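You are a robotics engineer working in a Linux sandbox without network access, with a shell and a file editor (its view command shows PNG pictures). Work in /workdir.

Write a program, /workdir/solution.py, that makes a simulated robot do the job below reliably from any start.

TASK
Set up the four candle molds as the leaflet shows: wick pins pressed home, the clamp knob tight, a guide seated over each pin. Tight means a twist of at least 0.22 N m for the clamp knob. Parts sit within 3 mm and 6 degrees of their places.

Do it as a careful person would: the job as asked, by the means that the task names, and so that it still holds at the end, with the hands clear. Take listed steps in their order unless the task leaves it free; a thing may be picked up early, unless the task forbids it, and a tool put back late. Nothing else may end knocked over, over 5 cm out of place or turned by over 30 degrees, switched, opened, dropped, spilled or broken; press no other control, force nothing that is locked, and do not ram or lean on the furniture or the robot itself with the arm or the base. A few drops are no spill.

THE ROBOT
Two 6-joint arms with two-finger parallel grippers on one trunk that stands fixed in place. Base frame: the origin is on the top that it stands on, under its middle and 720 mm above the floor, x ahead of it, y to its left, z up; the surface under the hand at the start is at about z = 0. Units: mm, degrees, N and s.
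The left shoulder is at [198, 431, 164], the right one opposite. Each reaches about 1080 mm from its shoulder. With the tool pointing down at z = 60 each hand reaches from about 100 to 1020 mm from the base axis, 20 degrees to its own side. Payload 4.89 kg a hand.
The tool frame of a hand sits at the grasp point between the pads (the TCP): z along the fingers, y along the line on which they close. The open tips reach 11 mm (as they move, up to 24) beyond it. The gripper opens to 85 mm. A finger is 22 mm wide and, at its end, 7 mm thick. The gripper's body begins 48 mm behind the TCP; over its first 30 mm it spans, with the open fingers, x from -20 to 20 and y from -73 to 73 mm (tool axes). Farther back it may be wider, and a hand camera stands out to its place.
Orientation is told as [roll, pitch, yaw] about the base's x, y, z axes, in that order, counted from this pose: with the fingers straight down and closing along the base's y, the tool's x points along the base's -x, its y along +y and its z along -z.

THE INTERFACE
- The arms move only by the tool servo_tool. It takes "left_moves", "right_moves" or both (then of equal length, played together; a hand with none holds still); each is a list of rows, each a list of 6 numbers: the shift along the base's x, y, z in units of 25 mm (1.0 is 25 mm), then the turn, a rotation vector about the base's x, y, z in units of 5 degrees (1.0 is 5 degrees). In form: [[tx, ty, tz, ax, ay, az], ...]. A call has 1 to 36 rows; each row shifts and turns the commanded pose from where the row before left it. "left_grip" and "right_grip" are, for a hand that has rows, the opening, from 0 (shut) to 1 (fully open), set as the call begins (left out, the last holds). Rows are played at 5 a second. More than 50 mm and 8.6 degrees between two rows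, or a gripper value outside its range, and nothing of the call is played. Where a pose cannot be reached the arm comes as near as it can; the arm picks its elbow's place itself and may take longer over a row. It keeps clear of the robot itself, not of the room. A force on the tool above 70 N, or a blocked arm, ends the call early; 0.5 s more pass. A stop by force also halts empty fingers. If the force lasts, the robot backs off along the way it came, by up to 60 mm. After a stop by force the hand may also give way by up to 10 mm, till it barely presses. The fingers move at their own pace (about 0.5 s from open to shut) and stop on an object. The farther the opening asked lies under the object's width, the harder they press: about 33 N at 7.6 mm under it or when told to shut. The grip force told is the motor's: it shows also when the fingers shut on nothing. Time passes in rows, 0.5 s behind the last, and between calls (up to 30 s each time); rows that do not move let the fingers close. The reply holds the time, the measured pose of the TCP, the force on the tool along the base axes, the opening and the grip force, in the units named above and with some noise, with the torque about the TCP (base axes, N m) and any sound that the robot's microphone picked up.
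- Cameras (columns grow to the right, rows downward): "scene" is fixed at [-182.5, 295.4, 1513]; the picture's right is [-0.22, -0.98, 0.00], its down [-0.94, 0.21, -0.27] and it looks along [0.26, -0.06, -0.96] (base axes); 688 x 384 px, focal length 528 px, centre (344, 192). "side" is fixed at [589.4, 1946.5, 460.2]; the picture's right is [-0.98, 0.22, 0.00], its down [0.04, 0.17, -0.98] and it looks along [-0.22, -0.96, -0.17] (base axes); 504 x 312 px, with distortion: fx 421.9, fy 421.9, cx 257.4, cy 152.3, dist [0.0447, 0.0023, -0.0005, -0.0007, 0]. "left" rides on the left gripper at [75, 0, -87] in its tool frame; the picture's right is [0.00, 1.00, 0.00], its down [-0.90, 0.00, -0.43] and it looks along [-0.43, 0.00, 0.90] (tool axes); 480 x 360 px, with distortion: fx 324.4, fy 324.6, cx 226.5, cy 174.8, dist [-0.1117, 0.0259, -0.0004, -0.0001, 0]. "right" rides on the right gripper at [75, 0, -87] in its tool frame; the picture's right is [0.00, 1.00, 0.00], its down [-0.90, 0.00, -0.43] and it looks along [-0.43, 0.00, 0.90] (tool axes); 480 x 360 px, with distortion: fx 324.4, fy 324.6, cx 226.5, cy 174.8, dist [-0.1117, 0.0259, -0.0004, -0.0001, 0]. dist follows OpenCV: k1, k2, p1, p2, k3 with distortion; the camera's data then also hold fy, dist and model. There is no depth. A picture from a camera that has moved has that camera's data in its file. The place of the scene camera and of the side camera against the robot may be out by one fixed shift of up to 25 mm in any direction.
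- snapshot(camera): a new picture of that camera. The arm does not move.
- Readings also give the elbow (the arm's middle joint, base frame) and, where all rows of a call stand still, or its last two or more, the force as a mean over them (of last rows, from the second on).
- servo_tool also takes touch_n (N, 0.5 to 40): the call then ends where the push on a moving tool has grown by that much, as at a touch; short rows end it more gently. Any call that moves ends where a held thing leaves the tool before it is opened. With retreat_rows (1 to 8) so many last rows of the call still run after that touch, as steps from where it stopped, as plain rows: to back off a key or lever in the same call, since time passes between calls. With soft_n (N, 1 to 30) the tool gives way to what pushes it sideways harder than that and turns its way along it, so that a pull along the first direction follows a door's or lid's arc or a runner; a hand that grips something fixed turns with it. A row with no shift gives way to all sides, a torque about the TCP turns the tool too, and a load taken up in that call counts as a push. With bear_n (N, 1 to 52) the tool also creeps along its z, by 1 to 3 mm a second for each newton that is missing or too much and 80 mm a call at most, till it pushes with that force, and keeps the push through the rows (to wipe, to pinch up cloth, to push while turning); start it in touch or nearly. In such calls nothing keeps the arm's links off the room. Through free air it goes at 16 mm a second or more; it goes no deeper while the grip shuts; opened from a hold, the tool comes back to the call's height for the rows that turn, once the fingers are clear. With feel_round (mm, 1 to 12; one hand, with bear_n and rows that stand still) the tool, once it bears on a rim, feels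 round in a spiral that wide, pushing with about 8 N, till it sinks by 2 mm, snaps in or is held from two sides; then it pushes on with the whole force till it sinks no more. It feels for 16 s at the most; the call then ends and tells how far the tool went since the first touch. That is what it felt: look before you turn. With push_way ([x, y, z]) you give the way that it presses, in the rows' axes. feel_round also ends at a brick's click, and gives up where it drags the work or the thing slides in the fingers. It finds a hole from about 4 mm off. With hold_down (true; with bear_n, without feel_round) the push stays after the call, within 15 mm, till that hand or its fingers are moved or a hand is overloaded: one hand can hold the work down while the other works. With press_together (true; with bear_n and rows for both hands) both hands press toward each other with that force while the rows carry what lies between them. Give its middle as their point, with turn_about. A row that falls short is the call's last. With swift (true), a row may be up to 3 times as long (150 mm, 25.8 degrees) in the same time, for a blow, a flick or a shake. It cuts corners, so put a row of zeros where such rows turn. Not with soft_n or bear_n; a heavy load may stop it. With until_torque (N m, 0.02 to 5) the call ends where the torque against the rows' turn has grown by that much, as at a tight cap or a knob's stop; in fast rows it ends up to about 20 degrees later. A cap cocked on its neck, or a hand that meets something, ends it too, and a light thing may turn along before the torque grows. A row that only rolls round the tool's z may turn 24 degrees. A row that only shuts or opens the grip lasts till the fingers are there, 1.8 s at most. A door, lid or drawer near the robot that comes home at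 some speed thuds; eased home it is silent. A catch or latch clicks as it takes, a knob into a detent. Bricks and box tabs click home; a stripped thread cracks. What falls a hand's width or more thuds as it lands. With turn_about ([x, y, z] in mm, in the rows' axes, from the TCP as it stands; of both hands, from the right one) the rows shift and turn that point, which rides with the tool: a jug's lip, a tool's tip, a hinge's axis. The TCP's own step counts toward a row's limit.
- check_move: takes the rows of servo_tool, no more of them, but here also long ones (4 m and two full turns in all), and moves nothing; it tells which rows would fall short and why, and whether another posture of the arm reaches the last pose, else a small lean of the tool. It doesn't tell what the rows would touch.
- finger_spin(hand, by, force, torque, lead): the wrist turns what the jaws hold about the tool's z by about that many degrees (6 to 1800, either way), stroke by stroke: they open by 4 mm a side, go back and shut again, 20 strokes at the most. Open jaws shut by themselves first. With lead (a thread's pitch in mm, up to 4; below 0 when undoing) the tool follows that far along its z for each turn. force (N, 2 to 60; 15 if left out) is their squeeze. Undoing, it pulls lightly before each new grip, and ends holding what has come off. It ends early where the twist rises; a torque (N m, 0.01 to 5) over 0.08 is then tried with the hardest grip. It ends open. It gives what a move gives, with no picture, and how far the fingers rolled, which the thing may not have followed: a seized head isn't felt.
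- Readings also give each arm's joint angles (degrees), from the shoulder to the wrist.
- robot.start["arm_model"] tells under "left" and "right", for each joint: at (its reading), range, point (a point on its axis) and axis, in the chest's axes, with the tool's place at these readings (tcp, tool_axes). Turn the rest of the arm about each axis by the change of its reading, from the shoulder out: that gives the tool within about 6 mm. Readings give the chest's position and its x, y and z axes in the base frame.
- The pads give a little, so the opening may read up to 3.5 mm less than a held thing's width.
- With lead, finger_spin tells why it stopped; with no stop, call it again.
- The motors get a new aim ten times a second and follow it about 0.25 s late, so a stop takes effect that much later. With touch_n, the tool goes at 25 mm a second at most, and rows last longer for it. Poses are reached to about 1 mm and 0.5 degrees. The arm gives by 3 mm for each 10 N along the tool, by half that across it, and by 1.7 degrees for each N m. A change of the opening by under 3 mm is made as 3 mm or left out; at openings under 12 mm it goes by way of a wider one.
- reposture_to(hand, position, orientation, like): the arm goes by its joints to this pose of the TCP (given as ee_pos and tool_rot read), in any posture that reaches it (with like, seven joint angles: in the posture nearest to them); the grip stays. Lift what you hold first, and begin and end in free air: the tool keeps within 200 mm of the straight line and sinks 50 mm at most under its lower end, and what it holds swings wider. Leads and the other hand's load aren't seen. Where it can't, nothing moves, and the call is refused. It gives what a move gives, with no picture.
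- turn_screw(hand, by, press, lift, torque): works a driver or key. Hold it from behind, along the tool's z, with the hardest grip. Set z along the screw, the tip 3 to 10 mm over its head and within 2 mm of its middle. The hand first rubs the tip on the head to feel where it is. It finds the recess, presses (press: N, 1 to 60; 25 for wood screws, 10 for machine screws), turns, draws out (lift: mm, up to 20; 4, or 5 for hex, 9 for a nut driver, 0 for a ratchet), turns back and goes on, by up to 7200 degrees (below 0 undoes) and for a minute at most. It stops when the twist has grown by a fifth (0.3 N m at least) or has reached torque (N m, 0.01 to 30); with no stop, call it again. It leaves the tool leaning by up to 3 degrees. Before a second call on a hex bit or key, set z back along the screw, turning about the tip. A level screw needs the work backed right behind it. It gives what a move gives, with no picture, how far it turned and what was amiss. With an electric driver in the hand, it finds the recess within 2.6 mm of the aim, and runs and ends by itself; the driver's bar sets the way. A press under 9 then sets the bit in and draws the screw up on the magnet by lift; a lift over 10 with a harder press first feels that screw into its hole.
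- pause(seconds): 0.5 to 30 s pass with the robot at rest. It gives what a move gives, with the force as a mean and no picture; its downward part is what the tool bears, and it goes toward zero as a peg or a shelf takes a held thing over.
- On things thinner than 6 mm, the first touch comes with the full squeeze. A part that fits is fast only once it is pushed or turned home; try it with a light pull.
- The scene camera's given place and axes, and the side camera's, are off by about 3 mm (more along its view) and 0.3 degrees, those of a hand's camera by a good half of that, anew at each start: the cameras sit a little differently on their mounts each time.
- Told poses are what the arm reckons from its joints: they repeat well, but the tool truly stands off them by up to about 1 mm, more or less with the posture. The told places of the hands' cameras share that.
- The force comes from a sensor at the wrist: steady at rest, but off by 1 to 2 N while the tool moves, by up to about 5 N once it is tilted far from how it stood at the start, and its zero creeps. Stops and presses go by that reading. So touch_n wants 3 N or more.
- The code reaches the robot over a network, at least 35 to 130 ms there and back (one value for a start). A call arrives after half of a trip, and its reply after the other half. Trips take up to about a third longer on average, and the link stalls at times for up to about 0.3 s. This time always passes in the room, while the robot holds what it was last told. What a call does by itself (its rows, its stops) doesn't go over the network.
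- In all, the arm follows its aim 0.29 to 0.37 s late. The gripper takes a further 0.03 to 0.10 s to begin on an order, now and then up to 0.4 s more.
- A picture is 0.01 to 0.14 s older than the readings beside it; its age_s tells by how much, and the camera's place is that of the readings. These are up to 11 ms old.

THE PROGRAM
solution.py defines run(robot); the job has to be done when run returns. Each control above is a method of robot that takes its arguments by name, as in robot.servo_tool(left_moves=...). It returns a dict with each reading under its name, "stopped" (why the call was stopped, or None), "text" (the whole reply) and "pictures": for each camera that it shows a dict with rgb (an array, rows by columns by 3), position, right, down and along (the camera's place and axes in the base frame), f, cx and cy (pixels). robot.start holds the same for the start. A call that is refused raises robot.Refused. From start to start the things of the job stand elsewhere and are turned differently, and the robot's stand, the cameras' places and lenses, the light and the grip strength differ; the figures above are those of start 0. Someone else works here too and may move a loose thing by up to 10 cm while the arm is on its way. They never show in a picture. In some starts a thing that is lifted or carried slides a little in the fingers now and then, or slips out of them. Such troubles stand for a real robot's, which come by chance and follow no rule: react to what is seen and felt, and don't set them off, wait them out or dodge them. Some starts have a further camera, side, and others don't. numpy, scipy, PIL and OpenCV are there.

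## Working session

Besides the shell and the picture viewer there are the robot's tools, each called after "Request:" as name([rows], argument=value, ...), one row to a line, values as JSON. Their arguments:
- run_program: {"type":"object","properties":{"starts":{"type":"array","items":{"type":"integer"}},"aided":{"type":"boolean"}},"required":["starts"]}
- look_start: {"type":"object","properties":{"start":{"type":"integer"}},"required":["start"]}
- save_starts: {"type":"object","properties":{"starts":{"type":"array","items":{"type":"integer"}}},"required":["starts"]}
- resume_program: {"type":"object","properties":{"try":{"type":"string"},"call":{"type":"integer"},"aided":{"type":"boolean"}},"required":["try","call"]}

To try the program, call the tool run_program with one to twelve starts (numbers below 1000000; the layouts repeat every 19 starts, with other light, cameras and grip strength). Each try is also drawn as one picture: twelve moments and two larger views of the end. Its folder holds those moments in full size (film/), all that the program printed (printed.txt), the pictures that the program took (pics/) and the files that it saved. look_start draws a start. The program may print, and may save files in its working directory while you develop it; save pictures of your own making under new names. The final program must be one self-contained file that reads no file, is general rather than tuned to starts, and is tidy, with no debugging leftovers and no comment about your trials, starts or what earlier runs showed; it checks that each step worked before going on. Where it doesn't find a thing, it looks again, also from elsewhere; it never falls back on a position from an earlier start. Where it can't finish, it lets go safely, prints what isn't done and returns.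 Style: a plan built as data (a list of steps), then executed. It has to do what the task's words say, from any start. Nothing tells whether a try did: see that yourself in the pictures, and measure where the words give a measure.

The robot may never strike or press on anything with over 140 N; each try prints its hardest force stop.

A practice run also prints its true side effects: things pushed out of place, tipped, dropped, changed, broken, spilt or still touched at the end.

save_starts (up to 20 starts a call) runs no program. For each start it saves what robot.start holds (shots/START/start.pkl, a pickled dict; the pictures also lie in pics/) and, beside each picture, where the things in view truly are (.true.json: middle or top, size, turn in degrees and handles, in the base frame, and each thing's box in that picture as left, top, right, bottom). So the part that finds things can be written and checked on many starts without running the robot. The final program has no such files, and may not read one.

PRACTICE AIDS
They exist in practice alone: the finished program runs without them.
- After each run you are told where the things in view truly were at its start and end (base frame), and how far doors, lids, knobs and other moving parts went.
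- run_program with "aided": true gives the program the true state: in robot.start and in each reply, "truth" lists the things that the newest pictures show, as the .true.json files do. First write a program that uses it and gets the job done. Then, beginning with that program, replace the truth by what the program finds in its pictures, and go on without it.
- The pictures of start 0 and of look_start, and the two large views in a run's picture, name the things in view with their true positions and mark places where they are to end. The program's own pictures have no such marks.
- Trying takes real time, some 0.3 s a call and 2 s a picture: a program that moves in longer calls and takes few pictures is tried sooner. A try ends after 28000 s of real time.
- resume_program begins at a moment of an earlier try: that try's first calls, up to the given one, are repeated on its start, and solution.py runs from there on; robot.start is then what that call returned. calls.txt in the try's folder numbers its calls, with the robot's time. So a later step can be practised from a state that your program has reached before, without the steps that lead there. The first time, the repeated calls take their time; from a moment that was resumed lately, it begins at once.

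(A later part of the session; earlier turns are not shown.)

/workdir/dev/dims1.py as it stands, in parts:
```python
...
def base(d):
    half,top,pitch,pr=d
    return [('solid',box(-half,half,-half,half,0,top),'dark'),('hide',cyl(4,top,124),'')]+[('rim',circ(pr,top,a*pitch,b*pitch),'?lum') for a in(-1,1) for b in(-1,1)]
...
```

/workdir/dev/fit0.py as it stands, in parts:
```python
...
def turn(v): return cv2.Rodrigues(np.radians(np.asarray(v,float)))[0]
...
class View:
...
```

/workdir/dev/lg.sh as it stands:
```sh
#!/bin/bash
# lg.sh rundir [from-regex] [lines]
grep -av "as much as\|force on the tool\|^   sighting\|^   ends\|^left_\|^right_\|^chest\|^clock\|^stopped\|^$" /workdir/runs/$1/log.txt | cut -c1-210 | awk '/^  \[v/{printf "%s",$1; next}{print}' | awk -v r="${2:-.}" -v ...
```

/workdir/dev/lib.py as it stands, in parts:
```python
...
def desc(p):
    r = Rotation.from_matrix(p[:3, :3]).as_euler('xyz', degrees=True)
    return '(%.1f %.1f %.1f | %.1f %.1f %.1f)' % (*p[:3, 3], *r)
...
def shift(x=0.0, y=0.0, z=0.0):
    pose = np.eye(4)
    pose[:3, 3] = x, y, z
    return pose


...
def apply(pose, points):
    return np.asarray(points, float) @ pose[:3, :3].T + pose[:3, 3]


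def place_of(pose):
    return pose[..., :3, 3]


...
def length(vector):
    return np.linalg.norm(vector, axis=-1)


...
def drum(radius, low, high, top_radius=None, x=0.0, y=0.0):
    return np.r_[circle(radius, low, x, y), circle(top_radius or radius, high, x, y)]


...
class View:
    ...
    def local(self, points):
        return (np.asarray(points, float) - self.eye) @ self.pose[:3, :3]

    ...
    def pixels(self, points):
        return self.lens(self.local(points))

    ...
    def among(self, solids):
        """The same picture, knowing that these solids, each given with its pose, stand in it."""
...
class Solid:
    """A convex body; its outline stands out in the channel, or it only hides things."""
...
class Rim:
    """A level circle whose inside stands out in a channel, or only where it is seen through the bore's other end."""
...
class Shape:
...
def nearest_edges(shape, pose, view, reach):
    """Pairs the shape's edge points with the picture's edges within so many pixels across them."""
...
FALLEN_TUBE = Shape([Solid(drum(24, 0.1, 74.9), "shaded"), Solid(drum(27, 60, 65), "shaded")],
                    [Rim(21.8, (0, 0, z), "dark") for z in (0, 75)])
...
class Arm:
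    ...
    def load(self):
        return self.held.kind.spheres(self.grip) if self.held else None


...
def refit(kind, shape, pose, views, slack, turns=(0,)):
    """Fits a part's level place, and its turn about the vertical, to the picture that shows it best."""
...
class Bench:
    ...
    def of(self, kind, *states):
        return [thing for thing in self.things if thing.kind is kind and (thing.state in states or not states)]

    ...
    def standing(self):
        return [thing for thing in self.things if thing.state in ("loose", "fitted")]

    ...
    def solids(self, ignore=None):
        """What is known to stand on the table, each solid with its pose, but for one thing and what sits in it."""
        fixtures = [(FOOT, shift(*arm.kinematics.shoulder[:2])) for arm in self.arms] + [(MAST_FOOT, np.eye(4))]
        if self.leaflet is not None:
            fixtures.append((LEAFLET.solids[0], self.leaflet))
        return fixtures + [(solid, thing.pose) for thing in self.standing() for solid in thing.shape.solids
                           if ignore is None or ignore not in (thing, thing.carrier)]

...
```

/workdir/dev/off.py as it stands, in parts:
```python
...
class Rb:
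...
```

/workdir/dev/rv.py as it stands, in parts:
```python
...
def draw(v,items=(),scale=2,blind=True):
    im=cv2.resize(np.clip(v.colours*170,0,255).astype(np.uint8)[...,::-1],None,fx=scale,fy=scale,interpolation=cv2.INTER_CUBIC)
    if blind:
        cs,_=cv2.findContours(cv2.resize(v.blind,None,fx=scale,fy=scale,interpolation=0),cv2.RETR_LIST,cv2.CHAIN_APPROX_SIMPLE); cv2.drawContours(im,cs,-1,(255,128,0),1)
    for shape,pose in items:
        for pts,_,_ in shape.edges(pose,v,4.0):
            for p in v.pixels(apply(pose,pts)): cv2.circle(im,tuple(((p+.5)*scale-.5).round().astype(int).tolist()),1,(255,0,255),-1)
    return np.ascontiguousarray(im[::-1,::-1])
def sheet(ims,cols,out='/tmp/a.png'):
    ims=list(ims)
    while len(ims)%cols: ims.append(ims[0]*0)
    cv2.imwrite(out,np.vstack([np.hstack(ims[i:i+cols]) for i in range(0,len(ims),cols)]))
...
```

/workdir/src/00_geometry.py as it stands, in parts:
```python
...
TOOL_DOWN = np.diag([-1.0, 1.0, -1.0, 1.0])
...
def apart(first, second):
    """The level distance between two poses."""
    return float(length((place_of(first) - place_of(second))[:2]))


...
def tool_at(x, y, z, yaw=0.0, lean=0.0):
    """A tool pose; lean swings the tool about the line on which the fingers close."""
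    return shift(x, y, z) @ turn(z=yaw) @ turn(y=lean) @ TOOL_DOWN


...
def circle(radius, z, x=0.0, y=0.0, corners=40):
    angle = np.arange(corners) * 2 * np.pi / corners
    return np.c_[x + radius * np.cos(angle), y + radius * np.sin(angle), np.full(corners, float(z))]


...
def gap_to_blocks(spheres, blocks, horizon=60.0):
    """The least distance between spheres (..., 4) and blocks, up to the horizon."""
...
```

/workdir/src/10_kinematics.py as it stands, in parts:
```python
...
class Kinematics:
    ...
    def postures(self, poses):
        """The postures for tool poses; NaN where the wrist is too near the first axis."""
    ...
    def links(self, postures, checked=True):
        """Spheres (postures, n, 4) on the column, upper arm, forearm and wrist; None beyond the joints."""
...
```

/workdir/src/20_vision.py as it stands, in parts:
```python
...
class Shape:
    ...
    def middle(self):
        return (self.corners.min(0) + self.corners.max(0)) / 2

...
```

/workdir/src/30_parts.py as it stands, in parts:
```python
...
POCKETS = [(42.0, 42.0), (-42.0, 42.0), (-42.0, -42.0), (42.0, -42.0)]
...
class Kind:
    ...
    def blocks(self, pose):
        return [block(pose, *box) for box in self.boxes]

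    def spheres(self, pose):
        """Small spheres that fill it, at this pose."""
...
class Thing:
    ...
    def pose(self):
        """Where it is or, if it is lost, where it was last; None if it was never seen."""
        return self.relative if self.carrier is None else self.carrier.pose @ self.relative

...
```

View /tmp/a.png

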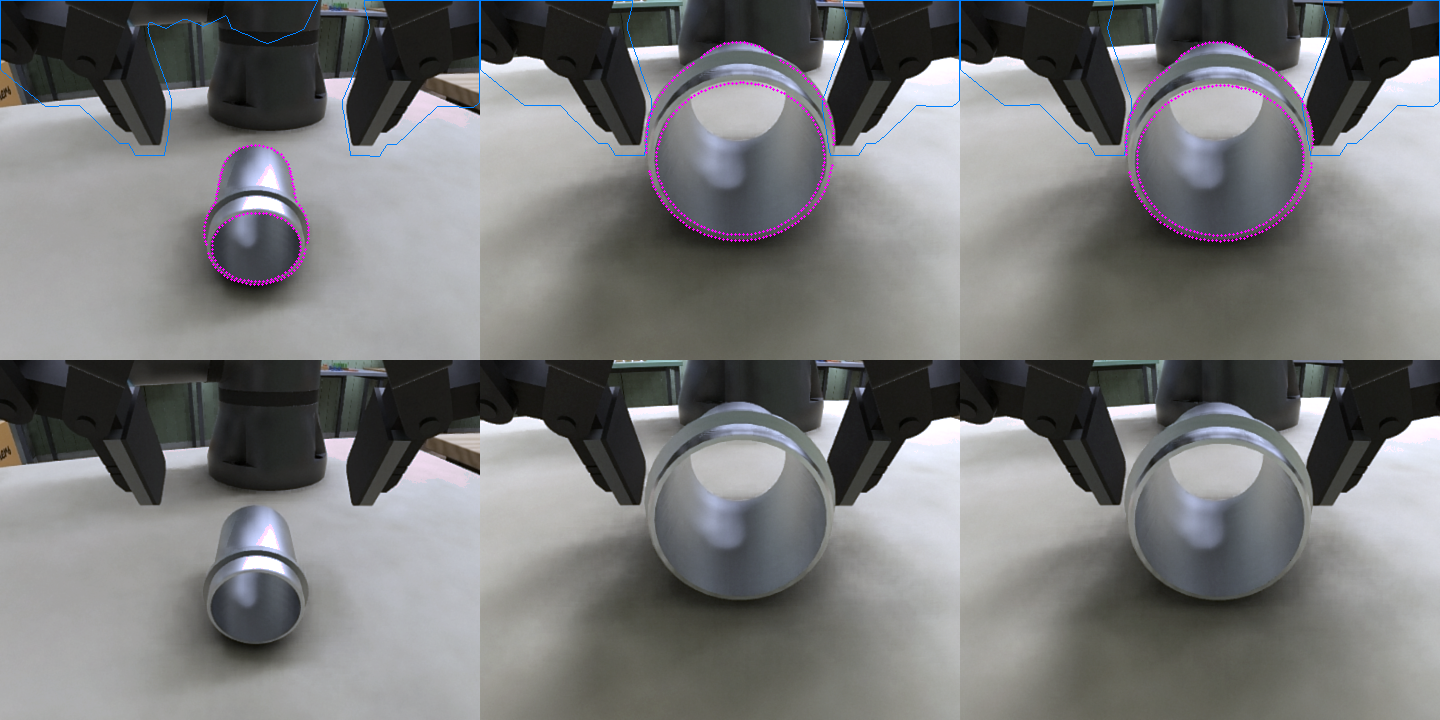

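```bash
cd /workdir/dev; ./r <<'E'
from rv import *
import lib
cases=[('038_start109',70),('038_start109',75),('038_start109',80),('038_start103',77),('038_start103',83)]
for run,i in cases:
    b,arm,v=load(run,i)
    t=min(b.of(tube,'loose'),key=lambda t:length(t.middle-place_of(arm.pose)))
    v=v.among(b.solids(t))
    out=[]
    for name,shape in [('now',FALLEN_TUBE),('either',Shape(FALLEN_TUBE.solids,[Rim(21.8,(0,0,z),'either') for z in (0,75)])),
        ('shaded',Shape(FALLEN_TUBE.solids,[Rim(21.8,(0,0,z),'shaded') for z in (0,75)])),
        ('r22',Shape(FALLEN_TUBE.solids,[Rim(22.1,(0,0,z),'either') for z in (0,75)])),
        ('r215',Shape(FALLEN_TUBE.solids,[Rim(21.5,(0,0,z),'either') for z in (0,75)])),
        ('sol either',Shape([Solid(drum(24, 0.1, 74.9), "either"), Solid(drum(27, 60, 65), "either")],[Rim(21.8,(0,0,z),'either') for z in (0,75)])),
        ]:
        f=refit(tube,shape,t.pose,[v],2.5); g=refit(tube,shape,shift(12,9)@t.pose,[v],2.5)
        out.append('%s %.2f/%.2f'%(name,f.match,g.match))
    f=refit(tube,FALLEN_TUBE,t.pose,[v],2.5)
    p,e,o,w,tot=nearest_edges(FALLEN_TUBE,f.pose,v,2)
    miss=((v.pixels(apply(f.pose,p))-e)*o).sum(1)
    rad=length(p[:,:2]).round(0)
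    print(run,i,out, 'depth',v.local(t.middle)[2].round(), [(r,int((rad==r).sum()),(w[rad==r]>.15).mean().round(2),np.median(miss[rad==r]).round(1),np.median(abs(miss[rad==r])).round(1)) for r in np.unique(rad)])
E
```

```text
038_start109 70 ['now 0.40/0.08', 'either 0.48/0.10', 'shaded 0.43/0.05', 'r22 0.80/0.08', 'r215 0.48/0.10', 'sol either 0.54/0.13'] depth 118.0 [(np.float64(22.0), 166, np.float64(0.27), np.float64(-0.2), np.float64(1.3)), (np.float64(24.0), 117, np.float64(0.85), np.float64(-0.7), np.float64(0.8)), (np.float64(27.0), 39, np.float64(0.41), np.float64(-1.2), np.float64(1.3))]
038_start109 75 ['now 0.43/0.06', 'either 0.57/0.07', 'shaded 0.45/0.04', 'r22 0.78/0.09', 'r215 0.48/0.08', 'sol either 0.64/0.11'] depth 117.0 [(np.float64(22.0), 168, np.float64(0.24), np.float64(0.1), np.float64(1.3)), (np.float64(24.0), 115, np.float64(0.95), np.float64(-0.3), np.float64(0.4)), (np.float64(27.0), 55, np.float64(0.45), np.float64(-0.7), np.float64(0.9))]
038_start109 80 ['now 0.43/0.08', 'either 0.61/0.08', 'shaded 0.50/0.04', 'r22 0.79/0.09', 'r215 0.50/0.08', 'sol either 0.66/0.10'] depth 118.0 [(np.float64(22.0), 166, np.float64(0.23), np.float64(0.2), np.float64(1.5)), (np.float64(24.0), 116, np.float64(0.91), np.float64(-0.8), np.float64(0.8)), (np.float64(27.0), 45, np.float64(0.6), np.float64(-1.4), np.float64(1.4))]
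038_start103 77 ['now 0.57/0.13', 'either 0.72/0.13', 'shaded 0.69/0.09', 'r22 0.83/0.13', 'r215 0.76/0.15', 'sol either 0.76/0.20'] depth 118.0 [(np.float64(22.0), 166, np.float64(0.44), np.float64(0.8), np.float64(2.0)), (np.float64(24.0), 108, np.float64(0.99), np.float64(-0.4), np.float64(0.5)), (np.float64(27.0), 45, np.float64(1.0), np.float64(-0.8), np.float64(0.8))]
038_start103 83 ['now 0.47/0.13', 'either 0.70/0.15', 'shaded 0.57/0.07', 'r22 0.70/0.17', 'r215 0.56/0.15', 'sol either 0.73/0.21'] depth 118.0 [(np.float64(22.0), 166, np.float64(0.33), np.float64(-0.1), np.float64(1.3)), (np.float64(24.0), 112, np.float64(0.93), np.float64(-0.6), np.float64(0.7)), (np.float64(27.0), 45, np.float64(0.56), np.float64(-1.0), np.float64(1.0))]
```

```bash
cd /workdir; for f in runs/03[3-8]*/log.txt; do grep -a -A14 "^take mold tube .*) [234] " $f | grep -a "^take mold\|closed\|put at\|found mold t\|set aside" | cut -c1-120 | sed "s|^|$(echo $f | cut -d/ -f2) |"; done | head -60; grep -ac SLID runs/038_start103/log.txt; grep -a "SLID" runs/038_start103/log.txt | cut -c1-150; cat dev/probe.py | head -40
```

```text
038_start103 take mold tube left (321.4 314.1 36.1 | 0.0 -32.2 -101.7) 2 72.0 [0. 0. 1.] 921.2
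038_start103   closed 48.1 35.5 [-0.1   3.    0.32] (321.7 313.8 35.5 | -0.3 -32.1 -101.3)
038_start103 set aside (345.0 210.0 -0.1 | 0.0 0.0 -150.0) (337.4 205.8 39.2 | 0.6 55.1 -149.3)
038_start103   put at (345.4 210.0 5.8 | 0.1 -0.0 -150.1)
038_start103 take mold tube left (371.9 230.8 35.3 | 0.0 -32.1 -149.2) 2 72.0 [0. 0. 1.] 991.5
038_start103   closed 48.1 36.0 [-0.75  3.32 -0.98] (371.2 230.9 34.9 | 0.0 -32.3 -148.5)
038_start103 set aside (270.0 180.0 -0.1 | 0.0 0.0 -165.0) (261.5 177.9 39.4 | 0.4 54.8 -164.7)
038_start103   put at (269.8 180.0 -0.1 | 0.0 -0.1 -164.8)
038_start103 take mold tube left (269.8 180.0 70.6 | 0.0 0.0 -119.8) 0 78.0 [0. 0. 1.] 1025.6
038_start109 take mold tube left (300.0 341.3 35.1 | 0.0 -32.2 163.5) 2 72.0 [0. 0. 1.] 839.0
038_start109 take mold tube left (298.2 333.8 35.3 | 0.0 -32.3 163.4) 2 72.0 [0. 0. 1.] 885.8
038_start109 take mold tube left (298.3 333.9 35.2 | 0.0 -32.2 163.4) 2 72.0 [0. 0. 1.] 938.9
038_start109 take mold tube left (298.1 333.9 35.4 | -0.0 -32.3 163.4) 2 72.0 [0. 0. 1.] 991.6
038_start109   closed 47.7 22.0 [ 1.3  -0.63  0.29] (296.7 334.0 36.0 | -0.2 -32.4 163.2)
038_start109 set aside (300.0 255.0 -0.1 | 0.0 0.0 75.0) (302.5 264.5 38.9 | -0.1 54.9 75.1)
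038_start109   put at (300.0 255.0 -1.8 | 0.1 0.0 75.2)
038_start109 take mold tube left (300.0 255.0 70.6 | 0.0 0.0 15.2) 0 78.0 [0. 0. 1.] 1046.3
038_start109   closed 53.3 22.0 [-0.17  0.26  0.59] (299.9 253.9 70.7 | -0.2 -0.4 15.0)
0
def run(robot):
    bench=Bench(robot); out=[]
    def rows(arm,poses):
        st=[arm.aim]+list(poses)
        return [np.r_[(place_of(e)-place_of(s))/25,rotation_between(s,e)/5].round(5).tolist() for s,e in zip(st,st[1:])]
    for arm in bench.arms[::-1]:
        other=bench.other(arm)
        K=arm.kinematics
        sp=bench.space(other)
        other.follow([sp.swing(other.aim,other.kinematics.poses(np.array([-12,400,750,0,0,-10.]))[0])])
        arm.follow([sp.__class__(arm,[],None,85,None).swing(arm.aim,K.poses(np.array([35,500,480,0,0,0.]))[0])])
        p0=K.postures(arm.aim)[0]
        for reach in (700,740,780,810,840,865,890):
            for height in (110,160,220,300):
                a=np.array([62,reach,height,0,0,-90.]); 
                if K.links(a) is None: continue
                m=a.copy(); m[0]=45
                P=[(p0+m)/2,m,(m+a)/2,a]+[a+(d,0,0,0,0,0) for d in np.arange(1,33)*0.5]
                T=K.poses(np.array(P))
                try: t=robot.check_move(**{arm.name+'_moves':rows(arm,T)})['text']
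                except robot.Refused as e: t='REF '+str(e)
                out.append((arm.name,reach,height,np.array(P),t,other.pose))
    pickle.dump(out,open('chk.pkl','wb'))
```

```bash
cd /workdir; F='sight rubber\|sight mold base\|sight pin g\|sight pin r\|sight mold t'; for n in 104 107; do echo "#### $n"; grep -a "INJECT\|^!!\|found " runs/038_start$n/log.txt | cut -c1-150 | tail -14; done; echo; echo "#### 108"; dev/lg.sh 038_start108 "INJECT clamp knob" 200 | grep -v "$F" | cut -c1-150 | head -50
```

```text
#### 104
!! insert wick pin 1: the wick pin has left the left hand
  found wick pin (423.0 130.3 2.0 | 19.3 -90.0 0.0) 90 TRUE off [-1. -0. -0.] tilt 90
   INJECT wick pin (268.6 -23.3 97.8 | 0.0 0.0 101.5)
!! insert wick pin 3: the wick pin has left the right hand
  found wick pin (281.4 -70.4 39.0 | -0.0 -89.1 -81.2) 89 TRUE off [ -5. -11.  23.] tilt 2
!! insert wick pin 3: the wick pin is not where it should be
  found wick pin (67.6 -308.1 0.8 | -0.0 -22.4 -146.8) 22 TRUE off [147. 539.  21.] tilt 0
!! insert wick pin 4: no wick pin can be brought to its place
!! insert wick pin 4: no wick pin can be brought to its place
!! insert wick pin 4: no wick pin can be brought to its place
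!! insert wick pin 4: no wick pin can be brought to its place
!! insert wick pin 4: no wick pin can be brought to its place
!! insert wick pin 4: no wick pin can be brought to its place
!! Not done: insert wick pin 4; press home wick pin 4; stand mold tube 1; stand mold tube 2; stand mold tube 3; stand mold tube 4; lay on the clamp pl
#### 107
!! insert wick pin 1: the wick pin has left the left hand
  found wick pin (313.3 272.4 25.0 | 0.1 0.0 132.1) 0 TRUE off [-0. -0. -3.] tilt 180
   INJECT wick pin (239.3 239.6 98.3 | 0.3 0.1 92.4)
!! insert wick pin 2: the wick pin has left the left hand
  found wick pin (241.1 241.2 15.5 | 0.6 -0.2 145.6) 1 TRUE off [-1. -1. -0.] tilt 1
   INJECT wick pin (301.3 150.7 98.2 | -0.1 0.1 168.8)
!! insert wick pin 4: the wick pin has left the right hand
  found wick pin (282.0 267.2 21.0 | 0.0 -89.9 94.2) 90 TRUE off [27. 62. 54.] tilt 180
!! insert wick pin 4: no wick pin can be brought to its place
!! insert wick pin 4: no wick pin can be brought to its place
!! insert wick pin 4: no wick pin can be brought to its place
!! insert wick pin 4: no wick pin can be brought to its place
!! insert wick pin 4: no wick pin can be brought to its place
!! Not done: insert wick pin 4; press home wick pin 4; stand mold tube 1; stand mold tube 2; stand mold tube 3; stand mold tube 4; lay on the clamp pl

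#### 108
   INJECT clamp knob (245.0 88.1 161.0 | 0.4 -0.0 25.6)
   SOUND ['heard: thud'] 1122.9
!! put on the clamp knob: the clamp knob has left the right hand
== find what is lost 1124 real 1358 cpu 45
  examine [205. 117. 173.]
  sight clamp plate (0.1 0.1 0.0 | 0.0 0.0 -0.2) 0.86 0.67
   fit clamp knob (189.2 127.0 130.3 | -11.2 -14.7 89.5) 18 0.11 1.0 210 True
   fit clamp knob (195.8 119.8 155.9 | 158.0 -20.8 103.3) 150 0.08 1.0 208 True
   fit clamp knob (194.7 124.0 133.9 | -22.7 -2.9 94.1) 23 0.09 1.0 215 False
[v087[v088  examine [424. 172.   0.]
!! the pin guide is not where it should be
   backed clamp knob 153 [-0.01 -0.01 -0.02]
   backed pin guide 490 [0.66 0.66 0.65]
   fit pin guide (391.5 255.4 0.4 | -1.4 0.3 -90.0) 1 0.94 1.0 211 True
   fit pin guide (391.7 255.4 0.5 | -0.7 0.3 -90.0) 1 0.94 1.0 210 True
   fit pin guide (391.8 255.4 0.5 | 0.3 -0.3 89.9) 0 0.93 1.0 209 True
  found pin guide (391.5 255.4 0.0 | 0.0 0.0 -90.0) 0 TRUE off [ 1. -0.  0.] tilt 0
[v093[v094[v095[v096[v097[v098[v099[v100[v101[v102[v103[v104[v105[v106[v107!! find what is lost: not found: clamp knob
== find what is lost 1332 real 1536 cpu 53
  examine [205. 117. 173.]
  sight clamp plate (0.1 0.0 0.0 | 0.0 0.0 -0.2) 0.84 0.67
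   fit clamp knob (196.9 120.8 155.7 | 161.6 -19.3 105.0) 154 0.1 1.0 208 True
   fit clamp knob (197.0 121.3 155.5 | 163.5 -15.8 102.6) 157 0.09 1.0 207 True
   fit clamp knob (195.9 120.0 132.0 | -13.5 12.6 80.3) 18 0.07 1.0 210 True
[v112[v113  examine [424. 172.   0.]
   backed clamp knob 4 [0.03 0.02 0.02]
[v118[v119[v120[v121[v122[v123[v124[v125[v126[v127[v128[v129[v130[v131[v132!! find what is lost: not found: clamp knob
!! Not done: find what is lost; put on the clamp knob; tighten the clamp knob; seat pin guide 1; seat pin guide 2; seat pin guide 3; seat pin guide 4;
```

```bash
cd /workdir; grep -a -B22 -A6 "blocked" runs/038_start102/log.txt | grep -av "sight \|^left_\|^right_" | cut -c1-200 | head -50; grep -a -i "side effect\|true side\|hardest" -A3 runs/038_start102/printed.txt | cut -c1-300
```

```text
   stop left stopped in row 8 (left hand): the force on the tool changed by as much as was asked; the c 34.4 (241.8 199.3 153.3 | 0.3 -0.5 -54.0) [0.5 0.3 0.4] 1030.3
  lowered -0.0 True [ 0.1 -0.4] [0.5 0.3 0.4] 34.4
  spun 1020.0 7 148.9 None 1097.8
  spun 900.0 6 146.3 None 1163.0
  spun 280.0 4 144.9 the twist at the wrist rose to the torque asked for 1199.6
  spun 0.0 2 144.1 the twist at the wrist rose to the torque asked for 1212.8
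  [v083 left]
  knob (-0.1 -0.0 112.5 | 0.0 0.0 7.2) 0.7808219178082192
== seat pin guide 1 1215 real 1540 cpu 41
take pin guide left (425.9 62.2 25.7 | 0.0 0.0 -103.0) 0 80.0 [0. 0. 1.] 1214.7
  [v084 left]
  [v085 left]
  closed 55.9 23.1 [-0.4  -0.11  0.7 ] (425.7 61.8 26.2 | -0.3 0.3 -102.6)
   INJECT pin guide (278.3 246.0 159.6 | 0.0 -0.5 141.3)
!! seat pin guide 1: the pin guide has left the left hand
== find what is lost 1244 real 1568 cpu 41
  examine [278. 246. 170.]
  [v086 left]
  [v087 left]
  [v088 left]
   stop left stopped in row 20 (left hand): the arm was blocked (upper arm on something outside); the c 85.1 (423.7 516.1 304.9 | 5.0 -1.1 82.5) [ 0.  -0.9 -0.5] 1268.6
!! find what is lost: the left arm was stopped: stopped in row 20 (left hand): the arm was blocked (upper arm on something outside); the commanded pose is now the measured one
== find what is lost 1269 real 1597 cpu 42
  examine [278. 246. 170.]
  [v089 left]
  [v090 left]
  [v091 left]
```

```bash
cd /workdir/dev; ./r <<'E'
from rv import *
from why import parts
for i in (88,89):
    b,arm,v=load('038_start102',i)
    print(i,desc(arm.pose@TOOL_DOWN),[(t['name'],np.round(t['centre']).tolist(),t.get('tilt')) for t in v.truth if t['name'] in('pin guide','mold base','wick pin')])
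print(desc(b.base.pose))
P=tool_at(423.7,516.1,304.9,82.5)@turn(x=0)
P=shift(423.7,516.1,304.9); P[:3,:3]=Rotation.from_euler('xyz',(5,-1.1,82.5),degrees=True).as_matrix(); P=P@TOOL_DOWN
g=arm.spheres(P,85)
print(arm.kinematics.postures(P).round())
for t in b.standing():
    gap=gap_to_blocks(g['upper arm'],t.kind.blocks(t.pose))
    if gap<60: print(t.kind.name,t.middle.round(),round(gap,1))
print(g['upper arm'][0,:4].round())
ims=[draw(load('038_start102',i)[2],scale=1) for i in (87,88,89)]
sheet(ims,3)
E
grep -a -A12 "found pin guide" ../runs/038_start102/log.txt | head -3 | cut -c1-150; ls ../runs/038_start102 | grep -v pkl; tail -12 ../runs/038_start102/printed.txt | cut -c1-400
```

```text
88 (278.0 160.1 242.0 | 0.0 -9.8 90.0) [('mold base', [241.0, 200.0, 62.0], 0), ('pin guide', [103.0, 38.0, 10.0], 0), ('pin guide', [279.0, 246.0, 103.0], 0), ('pin guide', [310.0, 72.0, 10.0], 0), ('pin guide', [367.0, -182.0, 10.0], 0), ('wick pin', [279.0, 247.0, 74.0], 0), ('wick pin', [195.0, 238.0, 74.0], 0)]
89 (204.1 202.9 241.8 | 0.1 -10.0 30.1) [('mold base', [246.0, 199.0, 62.0], 0), ('pin guide', [103.0, 38.0, 10.0], 0), ('pin guide', [285.0, 245.0, 103.0], 0), ('pin guide', [310.0, 72.0, 10.0], 0), ('pin guide', [367.0, -182.0, 10.0], 0), ('wick pin', [285.0, 245.0, 74.0], 0), ('wick pin', [201.0, 239.0, 74.0], 0)]
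(241.4 199.7 0.0 | 0.0 0.0 6.2)
[[-33. 371. 382.   3.   4.  50.]]
clamp plate [241. 200. 102.] 11.0
mold tube [195. 237.  64.] 17.4
clamp knob [241. 200. 125.] 53.7
wick pin [195. 237.  74.] 15.6
[[101. 357. 164.  62.]
 [123. 323. 164.  62.]
 [145. 289. 164.  62.]
 [125. 297. 205.  51.]]
  found pin guide (284.1 243.8 94.2 | -0.3 -0.2 140.1) 0 TRUE off [ 1.  1. -1.] tilt 0
== seat pin guide 2 1290 real 1626 cpu 44
take pin guide right (367.0 -181.7 25.7 | 0.0 0.0 -23.2) 0 80.0 [0. 0. 1.] 984.9
calls.txt
film.png
log.txt
printed.txt
solution.py
stand mold tube 2: the mold tube is not where it should be
lay on the clamp plate: the clamp plate has left the right hand
seat pin guide 1: the pin guide has left the left hand
find what is lost: the left arm was stopped: stopped in row 20 (left hand): the arm was blocked (upper arm on something outside); the commanded pose is now the measured one
The four molds are set up.
```

View /tmp/a.png

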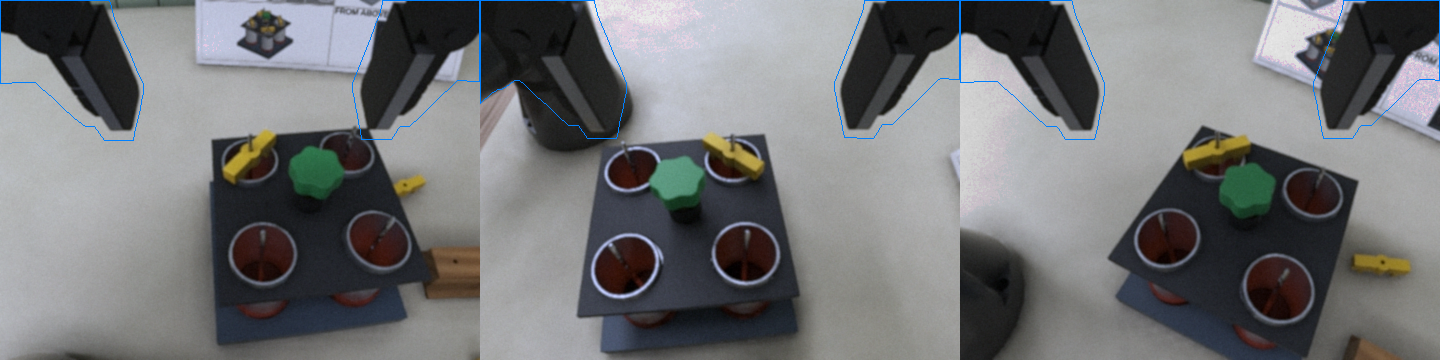

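```bash
cd /workdir; grep -al "blocked" runs/*/log.txt | tr '\n' ' '; echo; grep -a "blocked" runs/*/log.txt | grep -av '!!' | cut -c1-260; head -c 600 runs/038_start102/calls.txt; echo; grep -a -n -i "1268\.\|126[0-9]\.[0-9]" runs/038_start102/calls.txt | cut -c1-300; cd dev; ./r <<'E'
from rv import *
import glob,os
for n in range(19):
    st=pickle.load(open(f'/workdir/shots/{n}/start.pkl','rb')); print(n,np.round(st['chest position'],1),np.round(st['arm_model']['left']['point'][:2],1).tolist()) if n<4 else 0
for d in sorted(glob.glob('/workdir/runs/03[68]_*')):
    f=sorted(glob.glob(d+'/v*.pkl'))[-1]; st=pickle.load(open(f,'rb'))['state']; B=st['things'][0][3]
    pd=min(apart(B@shift(x,y),shift(60,s)) for x,y in POCKETS for s in (420,-420)); cd=min(apart(B@shift(x*75/42,y*75/42),shift(60,s)) for x,y in POCKETS for s in (420,-420))
    if pd<275: print(os.path.basename(d),int(d.split('start')[1])%19,desc(B),'pin %.0f corner %.0f'%(pd,cd))
E
```

```text
runs/029_start19/log.txt runs/029_start25/log.txt runs/029_start26/log.txt runs/038_start102/log.txt 
runs/029_start19/log.txt:   stop right stopped in row 11 (right hand): the arm was blocked (forearm on something outside); the co 48.0 (135.6 -179.3 142.2 | -0.5 -14.9 -171.9) [ 0.3 -0.6  0.7] 3884.0
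runs/029_start19/log.txt:   stop right stopped in row 4 (right hand): the arm was blocked (forearm on something outside); the com 26.0 (122.0 -186.9 89.5 | 0.3 -15.6 -171.7) [-0.6 -0.9 -0.9] 3901.2
runs/029_start25/log.txt:   stop right stopped in row 10 (right hand): the arm was blocked (forearm on something outside); the co 84.7 (223.2 -64.2 305.3 | -1.7 22.1 -90.7) [-1.1  0.2 -1.2] 476.4
runs/029_start26/log.txt:   stop right stopped in row 25 (right hand): the arm was blocked (forearm on something outside); the co 85.1 (568.2 -437.4 371.3 | 0.1 0.5 -28.7) [ 0.1 -0.1 -0.3] 12.7
runs/029_start26/log.txt:   stop right stopped in row 36 (right hand): the arm was blocked (forearm on something outside); the co 85.1 (605.4 -435.1 271.4 | 0.0 0.1 -53.3) [ 0.2 -0.5  0.2] 123.8
runs/038_start102/log.txt:   stop left stopped in row 20 (left hand): the arm was blocked (upper arm on something outside); the c 85.1 (423.7 516.1 304.9 | 5.0 -1.1 82.5) [ 0.  -0.9 -0.5] 1268.6
1 0.1 s check_move
2 2.7 s servo_tool
3 2.9 s snapshot
4 3.2 s check_move
5 6.6 s servo_tool
6 6.7 s snapshot
7 7.1 s check_move
8 13.1 s servo_tool
9 13.2 s check_move
10 18.0 s servo_tool
11 18.1 s snapshot
12 18.5 s check_move
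13 20.9 s servo_tool
14 21.0 s snapshot
15 21.4 s check_move
16 24.8 s servo_tool
17 24.9 s snapshot
18 25.3 s check_move
19 33.3 s servo_tool
20 34.5 s servo_tool
21 34.6 s check_move
22 38.2 s servo_tool
23 38.4 s snapshot
24 43.7 s check_move
25 51.7 s servo_tool
26 53.1 s servo_tool
27 53.2 s snapshot
28 53.4 s check_move
29 57.6 s servo_tool
30 58.9 s servo_tool

610:610 1263.6 s servo_tool
611:611 1263.7 s snapshot
612:612 1264.0 s check_move
613:613 1268.6 s servo_tool
614:614 1268.8 s check_move
0 [ -0.    0.1 164. ] [[60.0, 420.0, 0.0], [197.5, 431.3, 0.0]]
1 [ -0.    0.1 164.1] [[60.0, 420.0, 0.0], [68.4, 282.3, 0.0]]
2 [  0.   -0.1 164.1] [[60.0, 420.0, 0.0], [111.8, 292.1, 0.0]]
3 [ -0.1   0.1 164.1] [[60.0, 420.0, 0.0], [148.7, 314.3, 0.0]]
036_start49 11 (288.2 -182.2 0.0 | 0.0 0.0 85.0) pin 271 corner 224
036_start50 12 (275.4 226.0 0.0 | 0.0 0.0 3.3) pin 230 corner 184
036_start51 13 (195.5 123.2 0.0 | 0.0 0.0 -1.9) pin 271 corner 228
036_start56 18 (300.3 201.0 0.0 | 0.0 0.0 6.9) pin 266 corner 219
036_start66 9 (274.8 200.1 0.0 | 0.0 0.0 -0.5) pin 248 corner 201
038_start100 5 (273.2 200.5 0.0 | 0.0 0.0 0.2) pin 247 corner 200
038_start101 6 (271.2 192.6 0.0 | 0.0 0.0 6.7) pin 252 corner 206
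038_start102 7 (245.8 198.3 0.0 | 0.0 0.0 4.4) pin 231 corner 185
038_start104 9 (273.9 200.2 0.0 | 0.0 0.0 0.1) pin 247 corner 201
038_start106 11 (289.1 -183.6 0.0 | 0.0 0.0 85.2) pin 270 corner 224
038_start107 12 (273.3 227.3 0.0 | 0.0 0.0 3.7) pin 228 corner 181
038_start108 13 (194.9 123.7 0.0 | 0.0 0.0 87.8) pin 270 corner 227
```

```bash
cd /workdir/dev; ./r <<'E'
from rv import *
ims=[]
for n in (7,3,12,0):
    r=Rb(n); b=Bench(r); arm=b.arms[0]
    for cam in ('scene',) if n else ('side',):
        pic=r.start['pictures'][cam]; v=View(pic,(0,0)); S=5
        im=cv2.resize(pic['rgb'][...,::-1],None,fx=S,fy=S,interpolation=cv2.INTER_CUBIC)
        im=np.clip((im/255.)**0.6*255,0,255).astype(np.uint8)
        g=arm.kinematics.links(arm.kinematics.postures(arm.pose),checked=False)
        for s in np.r_[g['upper arm'][0,:5],g['column'][0,-1:]]:
            p=v.pixels(s[:3]); rad=s[3]*v.focal[0]/v.local(s[:3])[2]
            cv2.circle(im,tuple(((p+.5)*S).astype(int).tolist()),int(rad*S),(255,0,255),1)
        c=((v.pixels(g['upper arm'][0,1,:3])+.5)*S).astype(int)
        im=cv2.copyMakeBorder(im,300,300,300,300,0); ims.append(im[c[1]+50:c[1]+550,c[0]+50:c[0]+550])
sheet(ims,2)
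E
```

```text
(no output)
```

View /tmp/a.png

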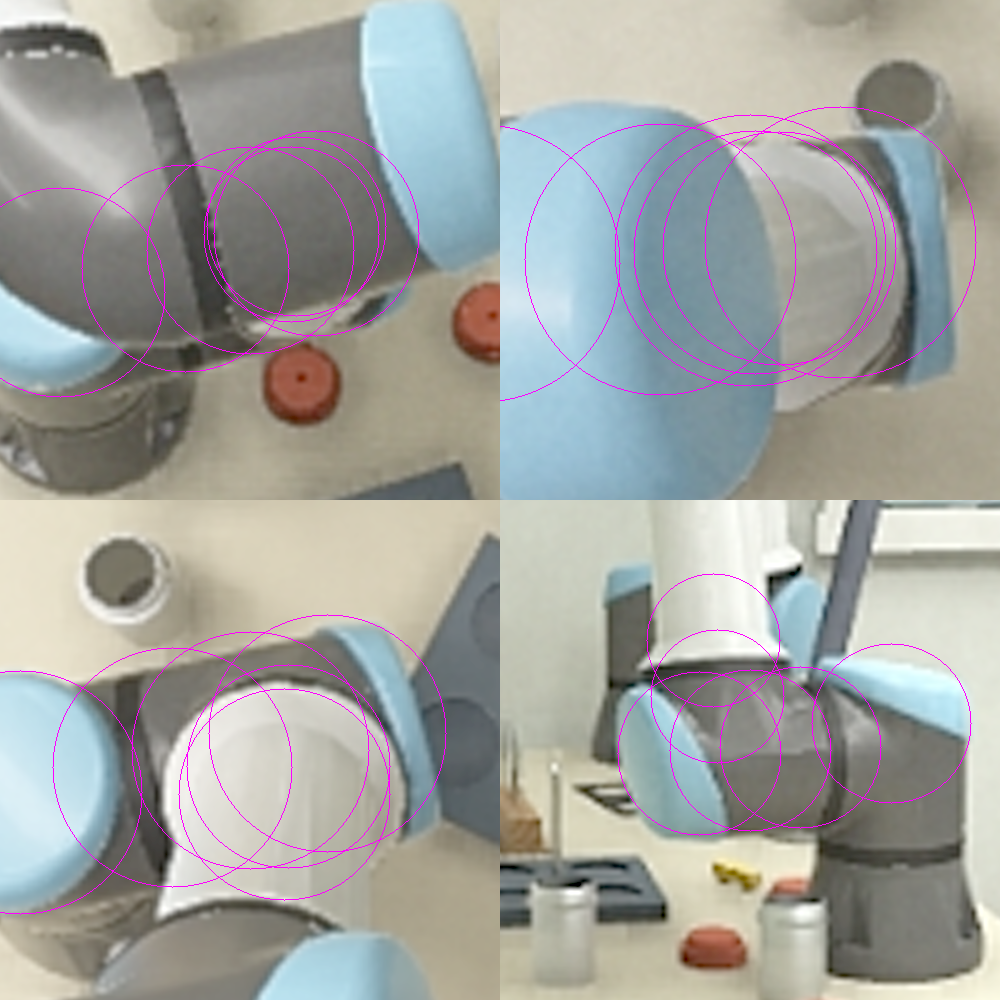

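```bash
cd /workdir/dev; ./r <<'E'
from rv import *
import glob,os
K=[Kinematics((60,420,164)),Kinematics((60,-420,164))]
for d in sorted(glob.glob('/workdir/runs/0[23]*_*')):
    fs=sorted(glob.glob(d+'/v*.pkl'))
    if len(fs)<40: continue
    st=pickle.load(open(fs[-1],'rb'))['state']; B=st['things'][0][3]
    if B is None: continue
    pd,x,y,a=min((apart(B@shift(x,y),shift(60,s)),x,y,a) for x,y in POCKETS for a,s in enumerate((420,-420)))
    if pd>256: continue
    c=(place_of(B@shift(x*75/42,y*75/42))-K[a].shoulder)*K[a].mirror; h0=np.degrees(np.arctan2(c[1],c[0]))-90
    prev=None; cross=collections.Counter(); moves=[]
    for f in fs:
        st=pickle.load(open(f,'rb'))['state']; h=K[a].postures(st['arms'][a]['pose'])[0,0]
        n=lambda k:sum(t[0]==k and t[1]=='fitted' for t in st['things'])
        stage='plate' if n('clamp plate') else 'tubes' if n('mold tube')==4 else 'pins' if n('wick pin')==4 else None
        if prev is not None and stage and (prev-h0)*(h-h0)<0: cross[stage]+=1
        if stage: moves.append(st['things'][0][3][:2,3])
        prev=h
    print(os.path.basename(d),int(d.split('start')[1])%19,'pin %.0f corner %.0f h0 %.0f'%(pd,length(c[:2]),h0),dict(cross),np.ptp(moves,axis=0).round(1) if moves else '')
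E
```

```text
024_start12 12 pin 217 corner 171 h0 -48 {} 
024_start7 7 pin 195 corner 150 h0 -31 {} 
026_start23 4 pin 247 corner 201 h0 -44 {'pins': 3, 'tubes': 1, 'plate': 2} [1.3 1. ]
026_start24 5 pin 247 corner 201 h0 -44 {} 
026_start25 6 pin 251 corner 206 h0 -38 {} 
026_start28 9 pin 248 corner 201 h0 -44 {'pins': 3, 'tubes': 1, 'plate': 2} [1.4 1.6]
029_start19 0 pin 254 corner 208 h0 -49 {'pins': 3, 'tubes': 1, 'plate': 6} [1.6 1. ]
029_start24 5 pin 247 corner 200 h0 -44 {} 
029_start25 6 pin 251 corner 206 h0 -38 {} 
029_start31 12 pin 229 corner 183 h0 -47 {} 
030_start0 0 pin 255 corner 209 h0 -48 {} 
031_start38 0 pin 254 corner 208 h0 -48 {'pins': 3, 'tubes': 1, 'plate': 6} [0.9 1.6]
031_start42 4 pin 248 corner 201 h0 -44 {'pins': 3, 'tubes': 1, 'plate': 4} [1.7 1.4]
031_start43 5 pin 246 corner 200 h0 -44 {'pins': 3, 'tubes': 1, 'plate': 3} [1.3 1.2]
031_start44 6 pin 252 corner 207 h0 -38 {'pins': 3, 'tubes': 1, 'plate': 3} [1.2 0.8]
031_start45 7 pin 230 corner 185 h0 -31 {'pins': 7, 'tubes': 1, 'plate': 3} [1.5 2.5]
031_start47 9 pin 248 corner 201 h0 -44 {} 
036_start50 12 pin 230 corner 184 h0 -48 {'pins': 3, 'tubes': 1, 'plate': 3} [1.4 1.4]
036_start66 9 pin 248 corner 201 h0 -44 {'pins': 5, 'tubes': 1, 'plate': 4} [1.1 1.3]
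038_start100 5 pin 247 corner 200 h0 -44 {'pins': 3, 'tubes': 1, 'plate': 3} [1.3 0.8]
038_start101 6 pin 252 corner 206 h0 -38 {'pins': 3, 'tubes': 9} [0.9 0.7]
038_start102 7 pin 231 corner 185 h0 -35 {'pins': 9, 'tubes': 1, 'plate': 3} [5.  2.3]
038_start104 9 pin 247 corner 201 h0 -44 {} 
038_start107 12 pin 228 corner 181 h0 -47 {} 
```

```bash
cd /workdir; grep -a "^draw base" runs/*/log.txt | cut -c1-100; grep -a "mount right" runs/031_start45/log.txt runs/038_start102/log.txt runs/036_start50/log.txt runs/038_start107/log.txt| cut -c1-170;  grep -a -A3 "^draw base" runs/031_start45/log.txt runs/038_start102/log.txt runs/036_start50/log.txt runs/038_start107/log.txt| grep sight | cut -c1-170; python3 - <<'E'
import json,glob
for f in glob.glob('/workdir/shots/7/pics/*scene*.true.json'):
    d=json.load(open(f))
    d=d if isinstance(d,list) else d.get('things',d)
    for t in d:
        print({k:v for k,v in t.items() if k not in('box',)}) if t['name'] in('mold base','pin rack') or 'leaf' in t['name'] else 0
E
```

```text
runs/025_start12/log.txt:draw base left [ 73.41 -19.67   0.  ]
runs/025_start12/log.txt:draw base left [11.59  3.11  0.  ]
runs/025_start7/log.txt:draw base left [ 18.   -31.18   0.  ]
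runs/025_start7/log.txt:draw base left [ 7.07 -7.07  0.  ]
runs/025_start7/log.txt:draw base left [10.39 -6.    0.  ]
runs/029_start26/log.txt:draw base left [ 18.   -31.18   0.  ]
runs/029_start31/log.txt:draw base left [ 9.9 -9.9  0. ]
runs/031_start45/log.txt:draw base left [ 18.   -31.18   0.  ]
runs/036_start50/log.txt:draw base left [ 9.9 -9.9  0. ]
runs/038_start102/log.txt:draw base left [ 25.46 -25.46   0.  ]
runs/038_start107/log.txt:draw base left [ 9.9 -9.9  0. ]
runs/031_start45/log.txt:  mount right 4 (1.3 0.1 -4.1 | -0.0 0.0 -0.0) (215.6 222.2 0.0 | 0.0 0.0 5.9) 1.0
runs/038_start102/log.txt:  mount right 4 (0.5 0.5 -0.5 | -0.2 0.1 0.0) (216.9 221.9 0.0 | 0.0 0.0 5.9) 1.0
runs/036_start50/log.txt:  mount right 5 (0.5 -0.6 1.8 | 0.0 0.1 -0.0) (264.7 235.1 0.0 | 0.0 0.0 3.9) 1.0
runs/038_start107/log.txt:  mount right 5 (-2.5 0.8 -2.1 | -0.0 0.2 0.0) (264.1 235.5 0.0 | 0.0 0.0 3.7) 1.0
runs/031_start45/log.txt-  sight mold base (0.6 3.4 0.0 | 0.0 0.0 -2.7) 1.0 0.98
runs/038_start102/log.txt-  sight mold base (-0.5 3.5 0.0 | 0.0 0.0 0.1) 0.96 0.97
runs/036_start50/log.txt-  sight mold base (0.4 0.3 0.0 | 0.0 0.0 -0.0) 0.99 0.98
runs/038_start107/log.txt-  sight mold base (-0.6 2.0 0.0 | 0.0 0.0 -0.0) 1.0 0.98
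{'name': 'mold base', 'centre': [217.0, 222.0, 62.0], 'size': [170.0, 170.0, 124.0], 'yaw': 6.0, 'tilt': 0, 'foot_top_z': [0.0, 124.0]}
```

```bash
cd /workdir; F='sight rubber\|sight mold base\|sight pin g\|sight pin r\|sight mold t'; dev/lg.sh 038_start104 "INJECT wick pin .268" 200 | grep -v "$F" | cut -c1-150 | head -48; echo; dev/lg.sh 038_start107 "INJECT wick pin .301" 200 | grep -v "$F" | cut -c1-150 | head -24; cd dev; ./r <<'E'
import pickle,glob,numpy as np
for run in ('038_start104','038_start107'):
    seen=set()
    for f in sorted(glob.glob(f'/workdir/runs/{run}/v*.pkl'))[-45:]:
        d=pickle.load(open(f,'rb'))
        for t in d['truth'] or []:
            if t['name']=='wick pin':
                k=(tuple(np.round(np.array(t['centre'])/4)*4),round(t['tilt']/5)*5)
                if k not in seen: seen.add(k); print(run,f[-8:-4],t['centre'],t['tilt'],t['yaw'])
E
```

```text
   INJECT wick pin (268.6 -23.3 97.8 | 0.0 0.0 101.5)
   SOUND ['heard: thud'] 813.6
!! insert wick pin 3: the wick pin has left the right hand
== find what is lost 815 real 787 cpu 41
  examine [269.  -7. 155.]
   backed wick pin 79 [0.55 0.55 0.54]
   fit wick pin (267.2 -26.5 123.5 | -179.0 -1.7 38.0) 178 0.79 0.87 253 False
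   fit wick pin (267.2 -26.5 122.2 | -178.1 0.6 -39.2) 178 0.82 0.83 234 False
   fit wick pin (268.7 -22.8 7.3 | -2.0 0.0 159.2) 2 0.81 0.83 234 False
[v079[v080  examine [254. 104.   0.]
   backed wick pin 39 [0.55 0.54 0.54]
  examine [451.  -4.   0.]
[v085[v086[v087[v088  sight clamp knob (0.3 -0.4 0.0 | 0.0 0.0 0.5) 0.81 1.0
   backed wick pin 26 [0.16 0.16 0.15]
  examine [331.  99.   0.]
  sight clamp knob (0.4 -0.4 0.0 | 0.0 0.0 -0.9) 0.82 1.0
   backed wick pin 29 [0.49 0.48 0.48]
[v093  examine [366. 169.   0.]
   backed wick pin 12 [0.25 0.23 0.23]
[v098  examine [194. 144.  18.]
   backed wick pin 30 [0.37 0.36 0.36]
  examine [277. 280.  18.]
   backed wick pin 11 [0.12 0.11 0.11]
[v107  examine [169. 211.   0.]
   backed wick pin 3 [0.04 0.03 0.03]
[v111  examine [253.  46.  35.]
   backed wick pin 54 [0.52 0.51 0.51]
[v116  examine [ 98. -25.   0.]
   backed wick pin 135 [0.26 0.25 0.25]
  examine [  -4. -106.    0.]
[v120[v121   backed wick pin 389 [0.49 0.49 0.49]
[v122  examine [62. 36.  0.]
   backed wick pin 239 [0.37 0.37 0.36]
  examine [147. 553.   0.]
   backed wick pin 10 [0.29 0.29 0.29]
[v129  examine [518.  90.   0.]
[v130[v131[v132[v133  sight clamp knob (-0.3 0.4 0.0 | 0.0 0.0 -0.2) 0.74 1.0
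   backed wick pin 19 [0.07 0.07 0.07]
  examine [560. -38.   0.]
[v134[v135[v136[v137  sight clamp knob (-0.6 0.6 0.0 | 0.0 0.0 0.7) 0.75 1.0
   backed wick pin 58 [0.25 0.24 0.24]
   fit wick pin (653.1 32.4 7.0 | -94.6 47.2 80.9) 93 0.96 0.5 142 True
   fit wick pin (666.3 32.4 5.8 | 92.1 -51.3 -96.0) 91 0.94 0.49 139 True
   fit wick pin (649.9 33.8 5.3 | -114.3 -87.0 109.9) 91 0.94 0.49 139 True
  examine [589.  41.   0.]
[v138[v139[v140[v141  sight clamp knob (0.5 -0.9 0.0 | 0.0 0.0 0.0) 0.85 1.0
   backed wick pin 50 [0.2 0.2 0.2]
   fit wick pin (664.4 34.8 1.9 | 90.2 18.8 -93.4) 90 0.87 0.63 176 True

   INJECT wick pin (301.3 150.7 98.2 | -0.1 0.1 168.8)
   SOUND ['heard: thud'] 886.9
!! insert wick pin 4: the wick pin has left the right hand
== find what is lost 888 real 885 cpu 74
  examine [313. 177. 155.]
  sight clamp knob (-0.9 -0.5 0.0 | 0.0 0.0 -0.4) 0.69 1.0
   backed wick pin 42 [0.56 0.56 0.55]
   fit wick pin (282.0 267.2 21.0 | -87.1 88.1 -172.9) 90 0.98 0.79 225 True
   fit wick pin (290.6 152.5 21.1 | 90.2 -58.9 -175.9) 90 0.98 0.79 225 True
   fit wick pin (281.8 269.0 21.5 | 90.6 55.9 4.9) 90 0.94 0.83 234 True
  found wick pin (282.0 267.2 21.0 | 0.0 -89.9 94.2) 90 TRUE off [27. 62. 54.] tilt 180
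== insert wick pin 4 950 real 942 cpu 77
!! insert wick pin 4: no wick pin can be brought to its place
== insert wick pin 4 950 real 943 cpu 78
!! insert wick pin 4: no wick pin can be brought to its place
== insert wick pin 4 950 real 944 cpu 79
!! insert wick pin 4: no wick pin can be brought to its place
== insert wick pin 4 950 real 945 cpu 80
!! insert wick pin 4: no wick pin can be brought to its place
== insert wick pin 4 950 real 947 cpu 81
!! insert wick pin 4: no wick pin can be brought to its place
!! Not done: insert wick pin 4; press home wick pin 4; stand mold tube 1; stand mold tube 2; stand mold tube 3; stand mold tube 4; lay on the clamp pl
038_start104 v122 [317.0, 242.0, 75.0] 180 98.0
038_start104 v122 [233.0, 243.0, 75.0] 0 -24.0
038_start104 v123 [268.0, -25.0, 63.0] 2 -91.0
038_start104 v123 [276.0, -62.0, 63.0] 1 -79.0
038_start104 v166 [231.0, 157.0, 118.0] 1 64.0
038_start107 v047 [198.0, 79.0, 63.0] 1 -90.0
038_start107 v047 [198.0, 39.0, 63.0] 1 -90.0
038_start107 v049 [240.0, 62.0, 2.0] 90 6.0
038_start107 v054 [198.0, -41.0, 63.0] 1 -91.0
038_start107 v055 [313.0, 273.0, 117.0] 178 1.0
038_start107 v056 [313.0, 272.0, 80.0] 180 4.0
038_start107 v062 [313.0, 272.0, 75.0] 180 11.0
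038_start107 v064 [241.0, 241.0, 73.0] 1 -81.0
038_start107 v069 [228.0, 269.0, 118.0] 1 -104.0
038_start107 v070 [230.0, 267.0, 75.0] 0 -104.0
```

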